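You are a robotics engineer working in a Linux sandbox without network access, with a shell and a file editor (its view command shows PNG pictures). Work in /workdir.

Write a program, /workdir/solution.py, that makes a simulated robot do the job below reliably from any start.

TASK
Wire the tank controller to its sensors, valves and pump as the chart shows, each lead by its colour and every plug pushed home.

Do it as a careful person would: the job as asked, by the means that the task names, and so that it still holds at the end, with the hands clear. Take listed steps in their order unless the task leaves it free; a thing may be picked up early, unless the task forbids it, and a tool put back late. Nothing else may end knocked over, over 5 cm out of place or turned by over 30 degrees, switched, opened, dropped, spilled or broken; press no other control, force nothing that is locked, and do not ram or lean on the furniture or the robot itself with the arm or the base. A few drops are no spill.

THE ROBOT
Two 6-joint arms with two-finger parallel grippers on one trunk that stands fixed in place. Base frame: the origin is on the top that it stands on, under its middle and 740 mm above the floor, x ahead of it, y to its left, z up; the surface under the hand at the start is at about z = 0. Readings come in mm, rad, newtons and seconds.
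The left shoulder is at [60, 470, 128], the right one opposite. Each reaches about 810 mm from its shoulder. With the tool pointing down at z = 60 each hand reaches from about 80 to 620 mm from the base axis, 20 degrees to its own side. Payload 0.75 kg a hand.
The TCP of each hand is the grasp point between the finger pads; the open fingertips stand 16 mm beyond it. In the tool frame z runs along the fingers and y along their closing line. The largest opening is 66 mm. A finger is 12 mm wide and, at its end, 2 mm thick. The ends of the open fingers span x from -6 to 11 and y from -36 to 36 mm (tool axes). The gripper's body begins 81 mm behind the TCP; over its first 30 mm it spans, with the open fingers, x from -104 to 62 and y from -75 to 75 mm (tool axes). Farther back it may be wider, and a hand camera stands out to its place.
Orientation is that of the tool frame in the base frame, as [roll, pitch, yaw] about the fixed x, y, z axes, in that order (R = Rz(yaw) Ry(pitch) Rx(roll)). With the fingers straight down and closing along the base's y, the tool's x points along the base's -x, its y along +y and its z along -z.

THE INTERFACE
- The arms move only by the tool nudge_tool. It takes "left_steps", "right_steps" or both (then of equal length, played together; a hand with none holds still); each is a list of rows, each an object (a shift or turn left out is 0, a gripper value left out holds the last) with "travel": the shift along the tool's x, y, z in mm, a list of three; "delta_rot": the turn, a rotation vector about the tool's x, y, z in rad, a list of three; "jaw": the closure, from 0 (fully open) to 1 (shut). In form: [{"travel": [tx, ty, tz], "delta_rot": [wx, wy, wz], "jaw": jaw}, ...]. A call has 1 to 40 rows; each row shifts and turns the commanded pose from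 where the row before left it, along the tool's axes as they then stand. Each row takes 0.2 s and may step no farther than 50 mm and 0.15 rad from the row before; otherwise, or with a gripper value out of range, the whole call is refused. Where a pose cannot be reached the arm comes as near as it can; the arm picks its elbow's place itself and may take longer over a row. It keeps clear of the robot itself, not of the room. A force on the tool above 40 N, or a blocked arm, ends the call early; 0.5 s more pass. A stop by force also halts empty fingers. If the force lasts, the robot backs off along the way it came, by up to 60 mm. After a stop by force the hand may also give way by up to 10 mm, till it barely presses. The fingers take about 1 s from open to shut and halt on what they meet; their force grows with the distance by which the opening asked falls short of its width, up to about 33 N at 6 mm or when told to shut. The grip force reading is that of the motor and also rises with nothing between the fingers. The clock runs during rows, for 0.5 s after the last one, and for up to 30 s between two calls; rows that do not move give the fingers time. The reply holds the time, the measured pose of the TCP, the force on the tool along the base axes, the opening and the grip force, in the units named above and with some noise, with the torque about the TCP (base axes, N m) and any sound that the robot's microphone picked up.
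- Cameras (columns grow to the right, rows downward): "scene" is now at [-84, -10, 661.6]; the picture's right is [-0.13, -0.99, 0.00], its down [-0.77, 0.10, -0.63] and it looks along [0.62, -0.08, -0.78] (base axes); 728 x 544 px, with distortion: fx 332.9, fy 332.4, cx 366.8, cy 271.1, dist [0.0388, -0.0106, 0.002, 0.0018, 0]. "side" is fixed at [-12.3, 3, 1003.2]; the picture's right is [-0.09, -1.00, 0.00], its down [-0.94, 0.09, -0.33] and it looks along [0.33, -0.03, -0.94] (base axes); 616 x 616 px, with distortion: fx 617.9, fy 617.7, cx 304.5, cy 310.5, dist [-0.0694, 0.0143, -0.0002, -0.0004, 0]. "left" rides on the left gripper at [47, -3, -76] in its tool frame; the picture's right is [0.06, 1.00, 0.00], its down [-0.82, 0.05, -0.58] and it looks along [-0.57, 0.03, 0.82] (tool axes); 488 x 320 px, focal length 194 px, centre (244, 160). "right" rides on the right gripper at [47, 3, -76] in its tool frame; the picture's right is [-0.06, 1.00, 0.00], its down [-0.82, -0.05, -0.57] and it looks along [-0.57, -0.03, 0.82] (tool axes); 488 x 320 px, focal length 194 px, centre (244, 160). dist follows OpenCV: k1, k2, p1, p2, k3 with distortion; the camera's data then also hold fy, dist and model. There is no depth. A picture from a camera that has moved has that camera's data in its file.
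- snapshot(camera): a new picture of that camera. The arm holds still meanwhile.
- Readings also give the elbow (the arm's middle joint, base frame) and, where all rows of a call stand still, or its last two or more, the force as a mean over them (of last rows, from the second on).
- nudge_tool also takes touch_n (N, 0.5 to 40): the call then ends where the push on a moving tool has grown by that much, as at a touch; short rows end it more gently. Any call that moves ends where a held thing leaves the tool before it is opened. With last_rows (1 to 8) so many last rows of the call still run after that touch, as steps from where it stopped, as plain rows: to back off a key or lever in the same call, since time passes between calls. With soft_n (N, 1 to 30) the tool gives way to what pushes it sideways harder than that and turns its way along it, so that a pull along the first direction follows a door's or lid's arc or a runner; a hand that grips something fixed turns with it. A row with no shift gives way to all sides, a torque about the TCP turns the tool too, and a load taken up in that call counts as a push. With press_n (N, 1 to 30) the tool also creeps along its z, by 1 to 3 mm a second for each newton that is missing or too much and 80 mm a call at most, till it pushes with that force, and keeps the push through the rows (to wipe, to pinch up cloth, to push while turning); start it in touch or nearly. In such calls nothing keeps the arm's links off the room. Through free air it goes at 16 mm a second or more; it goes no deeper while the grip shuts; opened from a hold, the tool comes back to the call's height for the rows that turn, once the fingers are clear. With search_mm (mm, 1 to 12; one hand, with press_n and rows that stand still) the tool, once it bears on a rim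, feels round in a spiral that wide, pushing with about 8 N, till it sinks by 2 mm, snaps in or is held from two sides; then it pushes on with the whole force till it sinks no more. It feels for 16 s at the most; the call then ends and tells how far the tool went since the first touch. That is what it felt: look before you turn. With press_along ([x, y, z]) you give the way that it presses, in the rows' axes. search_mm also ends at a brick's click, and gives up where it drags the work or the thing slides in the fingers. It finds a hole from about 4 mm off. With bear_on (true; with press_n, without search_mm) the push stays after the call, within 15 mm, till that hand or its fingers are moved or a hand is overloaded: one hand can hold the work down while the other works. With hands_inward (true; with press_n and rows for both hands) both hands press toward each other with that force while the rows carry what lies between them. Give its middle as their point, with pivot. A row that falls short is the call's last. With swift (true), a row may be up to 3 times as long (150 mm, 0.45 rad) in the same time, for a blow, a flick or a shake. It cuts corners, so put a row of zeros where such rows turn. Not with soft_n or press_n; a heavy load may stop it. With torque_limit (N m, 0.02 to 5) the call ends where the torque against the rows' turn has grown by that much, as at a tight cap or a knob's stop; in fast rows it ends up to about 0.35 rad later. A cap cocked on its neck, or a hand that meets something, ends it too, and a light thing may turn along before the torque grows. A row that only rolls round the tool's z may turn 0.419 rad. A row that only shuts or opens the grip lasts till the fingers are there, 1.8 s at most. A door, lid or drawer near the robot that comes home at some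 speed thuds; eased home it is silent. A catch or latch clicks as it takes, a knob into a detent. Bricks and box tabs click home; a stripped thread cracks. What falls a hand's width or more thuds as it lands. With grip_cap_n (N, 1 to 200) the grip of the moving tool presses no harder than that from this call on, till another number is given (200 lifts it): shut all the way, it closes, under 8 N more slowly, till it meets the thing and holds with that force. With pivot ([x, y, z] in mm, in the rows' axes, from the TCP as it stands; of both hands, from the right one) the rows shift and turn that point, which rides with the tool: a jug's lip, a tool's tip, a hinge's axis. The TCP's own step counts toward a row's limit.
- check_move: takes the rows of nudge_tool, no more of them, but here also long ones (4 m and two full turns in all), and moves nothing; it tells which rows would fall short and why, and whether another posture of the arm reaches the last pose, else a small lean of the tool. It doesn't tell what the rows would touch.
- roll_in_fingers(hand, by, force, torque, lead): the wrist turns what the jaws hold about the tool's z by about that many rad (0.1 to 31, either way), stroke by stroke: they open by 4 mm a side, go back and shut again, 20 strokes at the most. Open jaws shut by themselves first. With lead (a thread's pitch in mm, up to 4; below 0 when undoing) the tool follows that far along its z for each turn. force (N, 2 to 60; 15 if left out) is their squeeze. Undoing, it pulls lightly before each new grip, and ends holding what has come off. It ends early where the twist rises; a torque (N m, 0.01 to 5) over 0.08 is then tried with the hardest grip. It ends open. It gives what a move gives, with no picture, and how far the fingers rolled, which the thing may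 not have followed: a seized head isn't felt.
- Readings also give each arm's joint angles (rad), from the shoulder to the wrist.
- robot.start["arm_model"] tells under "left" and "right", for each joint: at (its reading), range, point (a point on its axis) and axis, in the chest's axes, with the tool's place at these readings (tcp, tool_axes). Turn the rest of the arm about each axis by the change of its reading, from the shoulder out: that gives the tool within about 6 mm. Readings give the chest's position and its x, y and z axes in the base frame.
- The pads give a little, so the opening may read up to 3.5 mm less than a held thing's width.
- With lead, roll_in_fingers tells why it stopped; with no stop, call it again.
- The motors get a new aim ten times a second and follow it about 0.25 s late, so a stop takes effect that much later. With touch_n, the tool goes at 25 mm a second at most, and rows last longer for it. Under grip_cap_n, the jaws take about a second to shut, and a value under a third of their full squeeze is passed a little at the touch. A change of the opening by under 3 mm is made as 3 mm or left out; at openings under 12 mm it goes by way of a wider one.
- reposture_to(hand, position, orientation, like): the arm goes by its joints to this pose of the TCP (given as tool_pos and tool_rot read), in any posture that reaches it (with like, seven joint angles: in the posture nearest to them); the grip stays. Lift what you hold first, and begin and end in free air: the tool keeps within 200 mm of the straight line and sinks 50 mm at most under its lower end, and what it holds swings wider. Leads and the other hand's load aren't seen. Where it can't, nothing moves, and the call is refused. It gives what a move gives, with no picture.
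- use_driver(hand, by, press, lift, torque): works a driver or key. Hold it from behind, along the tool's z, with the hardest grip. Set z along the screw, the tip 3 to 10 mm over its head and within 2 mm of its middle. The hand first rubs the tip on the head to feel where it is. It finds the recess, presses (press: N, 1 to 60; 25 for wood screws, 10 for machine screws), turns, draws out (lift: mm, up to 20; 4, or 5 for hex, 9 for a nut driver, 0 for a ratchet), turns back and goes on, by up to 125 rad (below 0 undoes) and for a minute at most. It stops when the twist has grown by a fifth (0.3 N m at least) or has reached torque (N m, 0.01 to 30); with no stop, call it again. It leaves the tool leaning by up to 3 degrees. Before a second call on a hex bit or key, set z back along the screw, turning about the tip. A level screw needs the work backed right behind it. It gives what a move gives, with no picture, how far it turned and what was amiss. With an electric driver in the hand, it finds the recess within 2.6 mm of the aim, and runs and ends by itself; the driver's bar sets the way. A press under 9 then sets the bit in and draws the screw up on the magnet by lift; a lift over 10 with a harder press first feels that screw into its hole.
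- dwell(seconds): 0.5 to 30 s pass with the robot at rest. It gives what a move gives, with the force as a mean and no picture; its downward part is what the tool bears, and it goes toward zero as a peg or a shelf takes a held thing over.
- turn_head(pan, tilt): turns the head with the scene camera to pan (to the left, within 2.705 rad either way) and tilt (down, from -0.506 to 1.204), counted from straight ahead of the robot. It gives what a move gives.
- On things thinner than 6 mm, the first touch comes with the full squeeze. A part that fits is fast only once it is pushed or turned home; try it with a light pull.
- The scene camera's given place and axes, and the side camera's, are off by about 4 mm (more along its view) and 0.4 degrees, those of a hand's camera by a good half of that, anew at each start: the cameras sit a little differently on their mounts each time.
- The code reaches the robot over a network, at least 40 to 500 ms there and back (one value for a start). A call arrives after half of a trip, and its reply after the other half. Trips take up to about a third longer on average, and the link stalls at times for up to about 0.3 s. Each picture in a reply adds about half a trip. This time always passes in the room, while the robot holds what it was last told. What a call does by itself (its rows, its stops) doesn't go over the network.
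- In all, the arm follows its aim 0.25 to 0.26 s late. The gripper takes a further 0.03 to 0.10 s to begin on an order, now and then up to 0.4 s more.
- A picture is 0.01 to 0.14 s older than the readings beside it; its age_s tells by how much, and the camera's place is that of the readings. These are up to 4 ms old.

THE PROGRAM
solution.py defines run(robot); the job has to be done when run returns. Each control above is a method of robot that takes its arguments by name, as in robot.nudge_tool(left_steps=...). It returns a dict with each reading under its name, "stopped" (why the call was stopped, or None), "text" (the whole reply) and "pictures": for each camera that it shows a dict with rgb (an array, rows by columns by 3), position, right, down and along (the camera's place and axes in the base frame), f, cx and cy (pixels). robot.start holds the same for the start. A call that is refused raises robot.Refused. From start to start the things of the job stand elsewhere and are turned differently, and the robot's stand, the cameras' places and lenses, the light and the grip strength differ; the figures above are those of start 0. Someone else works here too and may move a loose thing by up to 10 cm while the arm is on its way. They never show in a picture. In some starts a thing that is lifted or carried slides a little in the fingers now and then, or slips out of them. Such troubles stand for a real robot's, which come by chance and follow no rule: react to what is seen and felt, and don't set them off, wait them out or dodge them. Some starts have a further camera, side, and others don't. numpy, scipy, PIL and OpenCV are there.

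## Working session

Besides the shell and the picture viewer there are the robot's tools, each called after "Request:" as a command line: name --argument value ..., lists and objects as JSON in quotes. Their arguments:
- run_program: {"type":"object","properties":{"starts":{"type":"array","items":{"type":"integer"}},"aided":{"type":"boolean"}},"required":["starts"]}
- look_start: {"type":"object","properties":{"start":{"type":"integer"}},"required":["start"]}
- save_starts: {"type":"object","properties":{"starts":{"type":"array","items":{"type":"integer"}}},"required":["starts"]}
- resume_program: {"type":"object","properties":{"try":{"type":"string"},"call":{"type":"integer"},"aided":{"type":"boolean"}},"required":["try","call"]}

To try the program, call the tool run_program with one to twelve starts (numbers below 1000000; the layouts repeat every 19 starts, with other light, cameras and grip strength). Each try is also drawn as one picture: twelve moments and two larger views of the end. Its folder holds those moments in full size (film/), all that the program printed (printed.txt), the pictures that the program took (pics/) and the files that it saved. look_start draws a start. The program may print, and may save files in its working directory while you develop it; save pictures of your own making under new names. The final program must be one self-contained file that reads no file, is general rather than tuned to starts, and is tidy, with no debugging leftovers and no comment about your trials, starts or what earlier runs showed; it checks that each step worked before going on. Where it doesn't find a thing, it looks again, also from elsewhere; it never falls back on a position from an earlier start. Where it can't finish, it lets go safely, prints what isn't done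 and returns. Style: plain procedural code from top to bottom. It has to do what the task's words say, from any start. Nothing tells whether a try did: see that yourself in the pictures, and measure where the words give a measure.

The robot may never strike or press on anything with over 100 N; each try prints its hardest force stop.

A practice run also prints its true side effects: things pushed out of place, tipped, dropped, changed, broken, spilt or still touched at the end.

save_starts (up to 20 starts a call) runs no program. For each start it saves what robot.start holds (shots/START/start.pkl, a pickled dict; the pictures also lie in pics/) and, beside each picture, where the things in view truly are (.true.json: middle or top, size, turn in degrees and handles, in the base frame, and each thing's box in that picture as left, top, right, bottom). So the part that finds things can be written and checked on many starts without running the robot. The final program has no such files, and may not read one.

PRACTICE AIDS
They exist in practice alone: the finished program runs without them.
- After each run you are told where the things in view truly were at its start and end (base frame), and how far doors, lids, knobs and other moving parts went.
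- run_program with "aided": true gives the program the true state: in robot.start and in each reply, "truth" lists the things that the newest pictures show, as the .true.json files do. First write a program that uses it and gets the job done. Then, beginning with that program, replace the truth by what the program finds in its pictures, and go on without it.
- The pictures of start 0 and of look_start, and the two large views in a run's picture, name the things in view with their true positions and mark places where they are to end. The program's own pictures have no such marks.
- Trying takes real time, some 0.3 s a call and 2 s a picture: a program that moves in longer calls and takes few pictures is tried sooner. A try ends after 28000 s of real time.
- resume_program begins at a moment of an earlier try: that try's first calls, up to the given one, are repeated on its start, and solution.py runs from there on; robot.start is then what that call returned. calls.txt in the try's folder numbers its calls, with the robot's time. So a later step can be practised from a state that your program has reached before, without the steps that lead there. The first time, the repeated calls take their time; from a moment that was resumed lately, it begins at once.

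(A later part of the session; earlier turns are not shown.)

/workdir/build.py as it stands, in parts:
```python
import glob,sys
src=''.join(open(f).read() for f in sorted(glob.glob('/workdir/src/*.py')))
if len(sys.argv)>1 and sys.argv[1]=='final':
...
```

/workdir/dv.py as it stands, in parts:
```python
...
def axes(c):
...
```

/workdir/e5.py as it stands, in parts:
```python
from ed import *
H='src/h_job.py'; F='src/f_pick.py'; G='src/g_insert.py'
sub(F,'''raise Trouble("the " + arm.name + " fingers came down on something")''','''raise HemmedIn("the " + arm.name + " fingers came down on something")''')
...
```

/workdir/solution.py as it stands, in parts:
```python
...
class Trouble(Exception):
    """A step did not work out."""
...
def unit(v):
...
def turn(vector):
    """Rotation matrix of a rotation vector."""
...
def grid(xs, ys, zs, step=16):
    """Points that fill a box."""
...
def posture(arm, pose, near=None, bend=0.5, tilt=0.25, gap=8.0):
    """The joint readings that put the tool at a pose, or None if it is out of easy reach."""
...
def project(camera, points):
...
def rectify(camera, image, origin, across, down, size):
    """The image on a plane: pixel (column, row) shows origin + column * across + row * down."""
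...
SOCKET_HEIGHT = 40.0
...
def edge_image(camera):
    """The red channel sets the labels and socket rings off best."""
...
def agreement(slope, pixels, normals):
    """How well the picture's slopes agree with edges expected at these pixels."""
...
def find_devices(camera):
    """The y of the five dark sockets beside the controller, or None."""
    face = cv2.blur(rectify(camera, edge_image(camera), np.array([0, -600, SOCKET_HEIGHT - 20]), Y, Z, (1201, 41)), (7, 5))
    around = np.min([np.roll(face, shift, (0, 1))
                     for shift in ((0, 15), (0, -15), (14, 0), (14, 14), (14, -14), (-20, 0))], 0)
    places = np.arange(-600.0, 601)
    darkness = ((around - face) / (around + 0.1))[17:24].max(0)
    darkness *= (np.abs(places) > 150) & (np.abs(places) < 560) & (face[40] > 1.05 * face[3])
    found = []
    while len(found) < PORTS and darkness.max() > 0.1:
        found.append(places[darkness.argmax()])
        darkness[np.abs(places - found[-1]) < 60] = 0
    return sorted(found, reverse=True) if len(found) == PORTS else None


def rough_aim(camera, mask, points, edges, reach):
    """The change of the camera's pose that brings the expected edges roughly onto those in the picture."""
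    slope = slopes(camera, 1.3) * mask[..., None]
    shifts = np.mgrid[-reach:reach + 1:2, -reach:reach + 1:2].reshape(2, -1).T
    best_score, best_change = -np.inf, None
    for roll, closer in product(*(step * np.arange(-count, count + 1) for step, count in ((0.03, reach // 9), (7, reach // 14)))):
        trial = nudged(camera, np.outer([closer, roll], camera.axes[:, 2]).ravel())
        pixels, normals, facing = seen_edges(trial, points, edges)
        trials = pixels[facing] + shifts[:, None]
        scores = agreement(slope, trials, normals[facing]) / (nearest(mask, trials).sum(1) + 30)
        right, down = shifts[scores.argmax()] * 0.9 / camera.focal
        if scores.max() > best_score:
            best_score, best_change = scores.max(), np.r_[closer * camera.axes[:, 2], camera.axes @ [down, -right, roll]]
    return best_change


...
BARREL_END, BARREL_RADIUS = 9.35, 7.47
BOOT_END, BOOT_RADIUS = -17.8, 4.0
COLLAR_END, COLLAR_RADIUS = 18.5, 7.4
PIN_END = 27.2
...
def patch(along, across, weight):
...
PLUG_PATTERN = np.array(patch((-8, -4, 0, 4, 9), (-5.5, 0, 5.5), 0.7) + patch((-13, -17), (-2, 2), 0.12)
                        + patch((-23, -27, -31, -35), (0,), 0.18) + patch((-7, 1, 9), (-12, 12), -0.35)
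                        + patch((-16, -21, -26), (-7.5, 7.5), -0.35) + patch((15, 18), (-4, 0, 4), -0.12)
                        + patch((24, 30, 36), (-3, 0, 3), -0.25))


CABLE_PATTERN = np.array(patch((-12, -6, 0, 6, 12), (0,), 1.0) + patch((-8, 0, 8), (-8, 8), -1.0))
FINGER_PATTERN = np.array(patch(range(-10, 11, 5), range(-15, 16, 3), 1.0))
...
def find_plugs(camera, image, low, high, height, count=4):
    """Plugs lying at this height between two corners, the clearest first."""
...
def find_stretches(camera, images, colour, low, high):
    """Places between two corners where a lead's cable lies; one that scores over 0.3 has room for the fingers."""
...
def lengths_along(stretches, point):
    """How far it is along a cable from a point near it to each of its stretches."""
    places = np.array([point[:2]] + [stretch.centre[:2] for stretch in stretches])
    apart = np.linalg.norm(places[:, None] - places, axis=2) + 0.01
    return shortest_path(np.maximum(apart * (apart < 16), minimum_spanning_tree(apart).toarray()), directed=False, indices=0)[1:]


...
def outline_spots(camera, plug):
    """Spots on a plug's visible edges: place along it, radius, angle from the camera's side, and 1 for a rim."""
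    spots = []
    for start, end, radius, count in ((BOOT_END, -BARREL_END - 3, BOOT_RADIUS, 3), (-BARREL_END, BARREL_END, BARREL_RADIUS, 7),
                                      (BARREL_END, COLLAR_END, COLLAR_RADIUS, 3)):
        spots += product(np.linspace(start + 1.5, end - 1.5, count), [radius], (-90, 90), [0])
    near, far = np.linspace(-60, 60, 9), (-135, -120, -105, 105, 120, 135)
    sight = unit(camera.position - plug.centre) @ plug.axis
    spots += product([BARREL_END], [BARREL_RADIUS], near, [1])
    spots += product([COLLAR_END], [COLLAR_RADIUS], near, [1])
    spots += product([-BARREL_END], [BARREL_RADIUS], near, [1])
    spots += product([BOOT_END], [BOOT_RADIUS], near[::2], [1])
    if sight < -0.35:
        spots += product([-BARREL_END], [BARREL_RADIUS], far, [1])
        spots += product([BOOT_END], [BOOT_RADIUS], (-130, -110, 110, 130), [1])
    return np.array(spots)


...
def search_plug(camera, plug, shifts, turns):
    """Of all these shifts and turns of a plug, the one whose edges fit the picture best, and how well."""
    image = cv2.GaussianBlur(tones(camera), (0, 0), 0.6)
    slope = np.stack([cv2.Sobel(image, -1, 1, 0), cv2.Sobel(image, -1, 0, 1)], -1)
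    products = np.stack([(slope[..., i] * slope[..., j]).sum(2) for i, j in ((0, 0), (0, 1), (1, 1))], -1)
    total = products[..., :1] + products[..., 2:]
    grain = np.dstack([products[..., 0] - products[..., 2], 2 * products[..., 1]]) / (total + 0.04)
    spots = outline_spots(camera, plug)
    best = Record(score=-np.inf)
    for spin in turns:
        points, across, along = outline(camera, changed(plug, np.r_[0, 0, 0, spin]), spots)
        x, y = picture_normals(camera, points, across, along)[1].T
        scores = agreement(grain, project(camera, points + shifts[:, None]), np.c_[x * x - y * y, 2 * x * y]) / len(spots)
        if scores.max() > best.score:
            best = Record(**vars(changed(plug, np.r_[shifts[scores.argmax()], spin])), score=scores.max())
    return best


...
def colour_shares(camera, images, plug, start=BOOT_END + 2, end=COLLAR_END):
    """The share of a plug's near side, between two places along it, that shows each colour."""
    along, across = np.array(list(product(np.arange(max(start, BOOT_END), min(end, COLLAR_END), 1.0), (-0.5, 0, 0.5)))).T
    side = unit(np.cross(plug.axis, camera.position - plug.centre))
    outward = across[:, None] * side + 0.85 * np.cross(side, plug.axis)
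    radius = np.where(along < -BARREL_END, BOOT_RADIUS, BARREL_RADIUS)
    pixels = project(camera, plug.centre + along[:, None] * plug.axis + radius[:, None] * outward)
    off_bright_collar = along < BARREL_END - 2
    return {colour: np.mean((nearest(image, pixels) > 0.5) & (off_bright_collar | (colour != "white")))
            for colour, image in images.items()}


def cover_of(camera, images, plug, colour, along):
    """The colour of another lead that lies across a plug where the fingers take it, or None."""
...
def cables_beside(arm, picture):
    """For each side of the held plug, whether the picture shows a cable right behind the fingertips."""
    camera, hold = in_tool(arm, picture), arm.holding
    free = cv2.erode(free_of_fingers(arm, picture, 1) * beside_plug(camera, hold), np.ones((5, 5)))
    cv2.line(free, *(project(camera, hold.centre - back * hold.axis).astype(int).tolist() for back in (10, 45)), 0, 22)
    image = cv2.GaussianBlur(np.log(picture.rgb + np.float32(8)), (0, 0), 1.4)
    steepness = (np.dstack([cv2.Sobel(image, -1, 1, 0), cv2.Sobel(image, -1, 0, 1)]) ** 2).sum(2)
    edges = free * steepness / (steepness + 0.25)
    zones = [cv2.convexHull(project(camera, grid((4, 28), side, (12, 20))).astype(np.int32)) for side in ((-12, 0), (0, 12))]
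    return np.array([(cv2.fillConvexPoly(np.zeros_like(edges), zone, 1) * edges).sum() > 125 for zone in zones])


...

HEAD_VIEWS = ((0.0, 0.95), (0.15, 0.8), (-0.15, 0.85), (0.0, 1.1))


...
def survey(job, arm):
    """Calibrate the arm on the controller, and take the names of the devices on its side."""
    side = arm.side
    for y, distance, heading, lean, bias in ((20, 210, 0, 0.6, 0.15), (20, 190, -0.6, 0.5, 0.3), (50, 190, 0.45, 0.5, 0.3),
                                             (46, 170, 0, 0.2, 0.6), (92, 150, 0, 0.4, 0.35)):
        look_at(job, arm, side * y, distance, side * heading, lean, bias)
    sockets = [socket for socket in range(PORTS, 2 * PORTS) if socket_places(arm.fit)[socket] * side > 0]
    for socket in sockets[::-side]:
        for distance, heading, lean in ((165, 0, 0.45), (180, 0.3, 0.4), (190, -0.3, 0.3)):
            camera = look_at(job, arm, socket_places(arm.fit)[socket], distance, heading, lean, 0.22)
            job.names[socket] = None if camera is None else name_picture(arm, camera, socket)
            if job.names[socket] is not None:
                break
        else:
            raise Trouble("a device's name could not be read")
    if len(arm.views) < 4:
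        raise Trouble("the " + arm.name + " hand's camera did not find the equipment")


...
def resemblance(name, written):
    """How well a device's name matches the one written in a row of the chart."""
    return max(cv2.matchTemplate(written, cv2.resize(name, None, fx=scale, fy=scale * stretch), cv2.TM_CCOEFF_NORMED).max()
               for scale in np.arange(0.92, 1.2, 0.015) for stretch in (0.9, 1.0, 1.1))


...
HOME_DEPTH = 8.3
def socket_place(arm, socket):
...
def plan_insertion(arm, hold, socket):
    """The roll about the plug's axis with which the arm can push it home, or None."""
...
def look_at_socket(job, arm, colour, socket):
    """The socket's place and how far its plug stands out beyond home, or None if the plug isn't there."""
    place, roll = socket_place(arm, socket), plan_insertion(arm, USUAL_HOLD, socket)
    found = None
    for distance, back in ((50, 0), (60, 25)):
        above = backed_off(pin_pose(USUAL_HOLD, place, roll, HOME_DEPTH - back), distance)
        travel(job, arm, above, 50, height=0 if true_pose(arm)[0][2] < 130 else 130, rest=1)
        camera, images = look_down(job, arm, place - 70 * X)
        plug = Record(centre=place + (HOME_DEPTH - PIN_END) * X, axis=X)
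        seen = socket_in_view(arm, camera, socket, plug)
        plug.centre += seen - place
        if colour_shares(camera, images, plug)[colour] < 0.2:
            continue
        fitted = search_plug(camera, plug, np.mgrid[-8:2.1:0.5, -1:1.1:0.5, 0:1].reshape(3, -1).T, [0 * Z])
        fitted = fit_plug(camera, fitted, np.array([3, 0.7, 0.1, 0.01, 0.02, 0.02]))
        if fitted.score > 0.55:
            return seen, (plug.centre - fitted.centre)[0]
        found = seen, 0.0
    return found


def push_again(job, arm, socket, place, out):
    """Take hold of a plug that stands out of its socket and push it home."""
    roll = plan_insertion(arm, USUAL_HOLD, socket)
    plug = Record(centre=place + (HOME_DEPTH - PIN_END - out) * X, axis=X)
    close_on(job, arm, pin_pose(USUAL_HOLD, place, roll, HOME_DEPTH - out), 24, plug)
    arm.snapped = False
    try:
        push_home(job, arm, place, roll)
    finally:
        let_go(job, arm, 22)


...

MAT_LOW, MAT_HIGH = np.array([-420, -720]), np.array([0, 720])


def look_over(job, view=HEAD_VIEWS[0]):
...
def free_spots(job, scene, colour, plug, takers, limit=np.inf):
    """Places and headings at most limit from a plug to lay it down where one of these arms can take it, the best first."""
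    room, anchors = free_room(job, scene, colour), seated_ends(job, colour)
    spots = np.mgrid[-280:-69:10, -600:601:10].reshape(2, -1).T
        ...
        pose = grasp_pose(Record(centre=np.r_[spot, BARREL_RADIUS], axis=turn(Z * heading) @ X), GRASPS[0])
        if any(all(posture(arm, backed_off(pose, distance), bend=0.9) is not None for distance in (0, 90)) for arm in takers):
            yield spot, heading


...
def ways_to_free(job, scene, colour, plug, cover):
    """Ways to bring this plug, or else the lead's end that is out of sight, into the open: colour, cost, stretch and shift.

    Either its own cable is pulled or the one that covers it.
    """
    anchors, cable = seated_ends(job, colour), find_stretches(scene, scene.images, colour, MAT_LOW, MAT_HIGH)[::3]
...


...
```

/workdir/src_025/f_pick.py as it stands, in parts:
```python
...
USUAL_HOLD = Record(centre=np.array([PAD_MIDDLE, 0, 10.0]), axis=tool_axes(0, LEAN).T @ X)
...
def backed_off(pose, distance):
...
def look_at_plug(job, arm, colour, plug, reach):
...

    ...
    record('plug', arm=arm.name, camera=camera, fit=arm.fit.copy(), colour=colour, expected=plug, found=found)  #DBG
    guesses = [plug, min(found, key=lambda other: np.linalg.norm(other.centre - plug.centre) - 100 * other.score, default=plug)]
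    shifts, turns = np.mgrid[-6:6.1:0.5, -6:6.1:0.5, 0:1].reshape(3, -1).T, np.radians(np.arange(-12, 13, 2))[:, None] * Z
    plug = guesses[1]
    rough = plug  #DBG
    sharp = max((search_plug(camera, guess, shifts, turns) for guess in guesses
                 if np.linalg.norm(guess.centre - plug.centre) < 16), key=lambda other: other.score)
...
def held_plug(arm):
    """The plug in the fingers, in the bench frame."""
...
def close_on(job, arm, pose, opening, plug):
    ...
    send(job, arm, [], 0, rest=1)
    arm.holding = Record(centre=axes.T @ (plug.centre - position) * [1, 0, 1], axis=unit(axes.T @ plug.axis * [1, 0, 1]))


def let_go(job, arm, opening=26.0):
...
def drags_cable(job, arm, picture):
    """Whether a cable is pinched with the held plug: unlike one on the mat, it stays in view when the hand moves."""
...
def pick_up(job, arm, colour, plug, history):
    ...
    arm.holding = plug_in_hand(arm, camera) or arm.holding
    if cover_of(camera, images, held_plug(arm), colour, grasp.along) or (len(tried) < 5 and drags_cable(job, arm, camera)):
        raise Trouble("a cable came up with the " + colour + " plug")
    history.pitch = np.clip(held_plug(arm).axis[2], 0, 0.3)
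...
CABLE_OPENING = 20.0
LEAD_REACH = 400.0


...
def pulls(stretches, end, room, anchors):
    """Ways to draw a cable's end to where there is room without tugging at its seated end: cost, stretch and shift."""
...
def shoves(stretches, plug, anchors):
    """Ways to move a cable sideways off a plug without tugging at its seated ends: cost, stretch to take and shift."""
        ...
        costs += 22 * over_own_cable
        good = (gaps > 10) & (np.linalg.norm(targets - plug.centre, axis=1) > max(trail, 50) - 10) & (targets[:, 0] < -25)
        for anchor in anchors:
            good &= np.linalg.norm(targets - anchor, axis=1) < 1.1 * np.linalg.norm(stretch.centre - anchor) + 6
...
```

```bash
cd /workdir && cat ed.py && cat > tidy.py <<'E'
def sub(f,a,b):
    p='/workdir/src/'+f+'.py'; s=open(p).read(); assert s.count(a)==1,(f,a,s.count(a)); open(p,'w').write(s.replace(a,b))
sub('b_bench','''    face = cv2.blur(rectify(camera, edge_image(camera), np.array([0, -600, SOCKET_HEIGHT - 20]), Y, Z, (1201, 41)), (7, 5))
''','''    face = rectify(camera, edge_image(camera), np.array([0, -600, SOCKET_HEIGHT - 20]), Y, Z, (1201, 41))
    face = cv2.blur(face, (7, 5))
''')
sub('b_bench','''    for roll, closer in product(*(step * np.arange(-count, count + 1) for step, count in ((0.03, reach // 9), (7, reach // 14)))):
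''','''    rolls, closings = (step * np.arange(-count, count + 1) for step, count in ((0.03, reach // 9), (7, reach // 14)))
    for roll, closer in product(rolls, closings):
''')
sub('b_bench','''            best_score, best_change = scores.max(), np.r_[closer * camera.axes[:, 2], camera.axes @ [down, -right, roll]]
''','''            best_score = scores.max()
            best_change = np.r_[closer * camera.axes[:, 2], camera.axes @ [down, -right, roll]]
''')
sub('c_leads','''    return shortest_path(np.maximum(apart * (apart < 16), minimum_spanning_tree(apart).toarray()), directed=False, indices=0)[1:]
''','''    links = np.maximum(apart * (apart < 16), minimum_spanning_tree(apart).toarray())
    return shortest_path(links, directed=False, indices=0)[1:]
''')
sub('c_leads','''    for start, end, radius, count in ((BOOT_END, -BARREL_END - 3, BOOT_RADIUS, 3), (-BARREL_END, BARREL_END, BARREL_RADIUS, 7),
''','''    for start, end, radius, count in ((BOOT_END, -BARREL_END - 3, BOOT_RADIUS, 3),
                                      (-BARREL_END, BARREL_END, BARREL_RADIUS, 7),
''')
sub('c_leads','''        scores = agreement(grain, project(camera, points + shifts[:, None]), np.c_[x * x - y * y, 2 * x * y]) / len(spots)
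''','''        pixels = project(camera, points + shifts[:, None])
        scores = agreement(grain, pixels, np.c_[x * x - y * y, 2 * x * y]) / len(spots)
''')
sub('c_leads','''    along, across = np.array(list(product(np.arange(max(start, BOOT_END), min(end, COLLAR_END), 1.0), (-0.5, 0, 0.5)))).T
''','''    places = np.arange(max(start, BOOT_END), min(end, COLLAR_END), 1.0)
    along, across = np.array(list(product(places, (-0.5, 0, 0.5)))).T
''')
sub('c_leads','''    zones = [cv2.convexHull(project(camera, grid((4, 28), side, (12, 20))).astype(np.int32)) for side in ((-12, 0), (0, 12))]
''','''    zones = [cv2.convexHull(project(camera, grid((4, 28), side, (12, 20))).astype(np.int32))
             for side in ((-12, 0), (0, 12))]
''')
sub('e_survey','''    for y, distance, heading, lean, bias in ((20, 210, 0, 0.6, 0.15), (20, 190, -0.6, 0.5, 0.3), (50, 190, 0.45, 0.5, 0.3),
                                             (46, 170, 0, 0.2, 0.6), (92, 150, 0, 0.4, 0.35)):
''','''    for y, distance, heading, lean, bias in CONTROLLER_VIEWS:
''')
sub('e_survey','''HEAD_VIEWS = ((0.0, 0.95), (0.15, 0.8), (-0.15, 0.85), (0.0, 1.1))
''','''# Pan and tilt of the head.
HEAD_VIEWS = ((0.0, 0.95), (0.15, 0.8), (-0.15, 0.85), (0.0, 1.1))
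# How the left hand looks at the controller: y of its target, distance, heading, lean and bias.
CONTROLLER_VIEWS = ((20, 210, 0, 0.6, 0.15), (20, 190, -0.6, 0.5, 0.3), (50, 190, 0.45, 0.5, 0.3),
                    (46, 170, 0, 0.2, 0.6), (92, 150, 0, 0.4, 0.35))
''')
sub('e_survey','''    return max(cv2.matchTemplate(written, cv2.resize(name, None, fx=scale, fy=scale * stretch), cv2.TM_CCOEFF_NORMED).max()
               for scale in np.arange(0.92, 1.2, 0.015) for stretch in (0.9, 1.0, 1.1))
''','''    sizes = (cv2.resize(name, None, fx=scale, fy=scale * stretch)
             for scale in np.arange(0.92, 1.2, 0.015) for stretch in (0.9, 1.0, 1.1))
    return max(cv2.matchTemplate(written, sized, cv2.TM_CCOEFF_NORMED).max() for sized in sizes)
''')
sub('f_pick','''    guesses = [plug, min(found, key=lambda other: np.linalg.norm(other.centre - plug.centre) - 100 * other.score, default=plug)]
    shifts, turns = np.mgrid[-6:6.1:0.5, -6:6.1:0.5, 0:1].reshape(3, -1).T, np.radians(np.arange(-12, 13, 2))[:, None] * Z
''','''    expected = plug
    plug = min(found, key=lambda other: np.linalg.norm(other.centre - expected.centre) - 100 * other.score,
               default=expected)
    shifts = np.mgrid[-6:6.1:0.5, -6:6.1:0.5, 0:1].reshape(3, -1).T
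    turns = np.radians(np.arange(-12, 13, 2))[:, None] * Z
''')
sub('f_pick','''    plug = guesses[1]
''','')
sub('f_pick','for guess in guesses','for guess in (expected, plug)')
sub('f_pick','''    arm.holding = Record(centre=axes.T @ (plug.centre - position) * [1, 0, 1], axis=unit(axes.T @ plug.axis * [1, 0, 1]))
''','''    arm.holding = Record(centre=axes.T @ (plug.centre - position) * [1, 0, 1],
                         axis=unit(axes.T @ plug.axis * [1, 0, 1]))
''')
sub('f_pick','''    if cover_of(camera, images, held_plug(arm), colour, grasp.along) or (len(tried) < 5 and drags_cable(job, arm, camera)):
''','''    covered = cover_of(camera, images, held_plug(arm), colour, grasp.along)
    if covered or (len(tried) < 5 and drags_cable(job, arm, camera)):
''')
sub('f_pick','''        good = (gaps > 10) & (np.linalg.norm(targets - plug.centre, axis=1) > max(trail, 50) - 10) & (targets[:, 0] < -25)
''','''        good = (gaps > 10) & (targets[:, 0] < -25)
        good &= np.linalg.norm(targets - plug.centre, axis=1) > max(trail, 50) - 10
''')
sub('h_job','''"""Places and headings at most limit from a plug to lay it down where one of these arms can take it, the best first."""''','''"""Spots and headings within limit of a plug to lay it down where one of these arms can take it, best first."""''')
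sub('h_job','''        if any(all(posture(arm, backed_off(pose, distance), bend=0.9) is not None for distance in (0, 90)) for arm in takers):
''','''        if any(all(posture(arm, backed_off(pose, distance), bend=0.9) is not None for distance in (0, 90))
               for arm in takers):
''')
sub('h_job','''    """Ways to bring this plug, or else the lead's end that is out of sight, into the open: colour, cost, stretch and shift.

    Either its own cable is pulled or the one that covers it.
''','''    """Ways to bring this plug, or else the lead's end that is out of sight, into the open.

    Either its own cable is pulled or the one that covers it. Each way is a colour, a cost, a stretch and a shift.
''')
sub('g_insert','''    place, roll = socket_place(arm, socket), plan_insertion(arm, USUAL_HOLD, socket)
    found = None
''','''    place, roll = socket_place(arm, socket), plan_insertion(arm, USUAL_HOLD, socket) or 0.0
    found = None
''')
sub('g_insert','''    roll = plan_insertion(arm, USUAL_HOLD, socket)
    plug = Record(centre=place + (HOME_DEPTH - PIN_END - out)''','''    roll = plan_insertion(arm, USUAL_HOLD, socket)
    if roll is None:
        raise Trouble("the " + arm.name + " arm cannot get at the seated plug")
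    plug = Record(centre=place + (HOME_DEPTH - PIN_END - out)''')
sub('f_pick','''LEAD_REACH = 400.0
''','')
sub('h_job','''MAT_LOW, MAT_HIGH = np.array([-420, -720]), np.array([0, 720])
''','''MAT_LOW, MAT_HIGH = np.array([-420, -720]), np.array([0, 720])
LEAD_REACH = 400.0
''')
sub('c_leads','''(0,), 0.18) + patch((-7, 1, 9), (-12, 12), -0.35)
                        + patch((-16, -21, -26), (-7.5, 7.5), -0.35) + patch((15, 18), (-4, 0, 4), -0.12)
                        + patch((24, 30, 36), (-3, 0, 3), -0.25))


''','''(0,), 0.18) + patch((-7, 1, 9), (-12, 12), -0.35)
                        + patch((-16, -21, -26), (-7.5, 7.5), -0.35) + patch((15, 18), (-4, 0, 4), -0.12)
                        + patch((24, 30, 36), (-3, 0, 3), -0.25))
''')
E
python3 tidy.py && sed -n 74,102p src/f_pick.py && python3 build.py final && awk 'length>120' solution.py; python3 - <<'E'
import numpy as np, solution as S
# empty-input paths
cam=S.Record(position=np.array([-400,0,660.]),axes=S.turn([0,2.4,0]),focal=np.array([333.,333]),centre=np.array([364.,272]),dist=None,rgb=np.zeros((544,728,3),np.uint8))
im={c:np.zeros((544,728),np.float32) for c in S.TINTS}
print(S.find_stretches(cam,im,'red',S.MAT_LOW,S.MAT_HIGH), S.find_plugs(cam,im['red'],S.MAT_LOW,S.MAT_HIGH,7))
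st=[S.Record(centre=np.array([-100.,0,2.5]),axis=S.X,score=.5)]
print(S.lengths_along(st,st[0].centre), list(S.pulls(st,st[0].centre,lambda p:np.ones(p.shape[:-1])*50,[]))[:1], list(S.shoves([],st[0],[])))
E
```

```text
def sub(f,a,b):
    f='/workdir/'+f; s=open(f).read(); assert s.count(a)==1,(f,a,s.count(a)); open(f,'w').write(s.replace(a,b))
def between(f,a,b,new):
    f='/workdir/'+f; s=open(f).read(); i=s.index(a); j=s.index(b,i) if b else len(s); open(f,'w').write(s[:i]+new+s[j:])
def look_at_plug(job, arm, colour, plug, reach):
    """The plug near its expected place as the hand camera sees it, and the clutter around it.

    It is found by its colour and placed by its edges; in the hand's shadow the edges alone have to do.
    """
    camera, images = look_down(job, arm, plug.centre)
    found = find_plugs(camera, images[colour], plug.centre[:2] - reach, plug.centre[:2] + reach, plug.centre[2])
    found = [other for other in found if other.score > 0.45]
    record('plug', arm=arm.name, camera=camera, fit=arm.fit.copy(), colour=colour, expected=plug, found=found)  #DBG
    expected = plug
    plug = min(found, key=lambda other: np.linalg.norm(other.centre - expected.centre) - 100 * other.score,
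               default=expected)
    shifts = np.mgrid[-6:6.1:0.5, -6:6.1:0.5, 0:1].reshape(3, -1).T
    turns = np.radians(np.arange(-12, 13, 2))[:, None] * Z
    rough = plug  #DBG
    sharp = max((search_plug(camera, guess, shifts, turns) for guess in (expected, plug)
                 if np.linalg.norm(guess.centre - plug.centre) < 16), key=lambda other: other.score)
    sharp = fit_plug(camera, sharp, np.array([3, 3, 0.7, 0.02, 0.02, 0.2]))
    if sharp.score > 0.6:
        sight = camera.position - sharp.centre
        plug = changed(sharp, np.r_[sight / sight[2] * max(BARREL_RADIUS - sharp.centre[2], 0), 0, 0, 0])
    elif not found:
        raise Trouble("the " + colour + " plug is not where it was")
    log('  seen', colour, plug.centre, round(np.degrees(heading_of(plug)), 1), 'rough %.2f fit %.2f' % (rough.score if found else 0, sharp.score), 'tilt %.1f' % np.degrees(plug.axis[2]), plug.centre - rough.centre)  #DBG
    return plug, clutter_around(camera, images, plug, colour)


def plug_in_hand(arm, picture):
    """Where the plug sits between the fingers, in the tool frame, or None if that isn't clear."""
1732 lines
[] []
[0.01] [] []
```

```bash
cd /workdir && cp solution.py final_026.py && grep -n -i 'log(\|record(\|open(\|pickle\|truth\|dbg\|start [0-9]' solution.py | grep -v 'Record(' ; python3 -c "import solution; print('ok')"
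```

```text
355:    return np.log((rgb[..., 1:].min(-1) + 12.0) / (rgb[..., 0] + 12.0))
494:    return np.log((camera.rgb + 8.0) / (mat + 8.0)).astype(np.float32)
702:    image = cv2.GaussianBlur(np.log(picture.rgb + np.float32(8)), (0, 0), 1.4)
974:    grey = np.log(grey.astype(np.float32) + 10)
1021:        tint = np.log((np.median(part(1.5, 4, 0.12, 0.24), (0, 1)) + 8) / (np.median(name, (0, 1)) + 8))
ok
```

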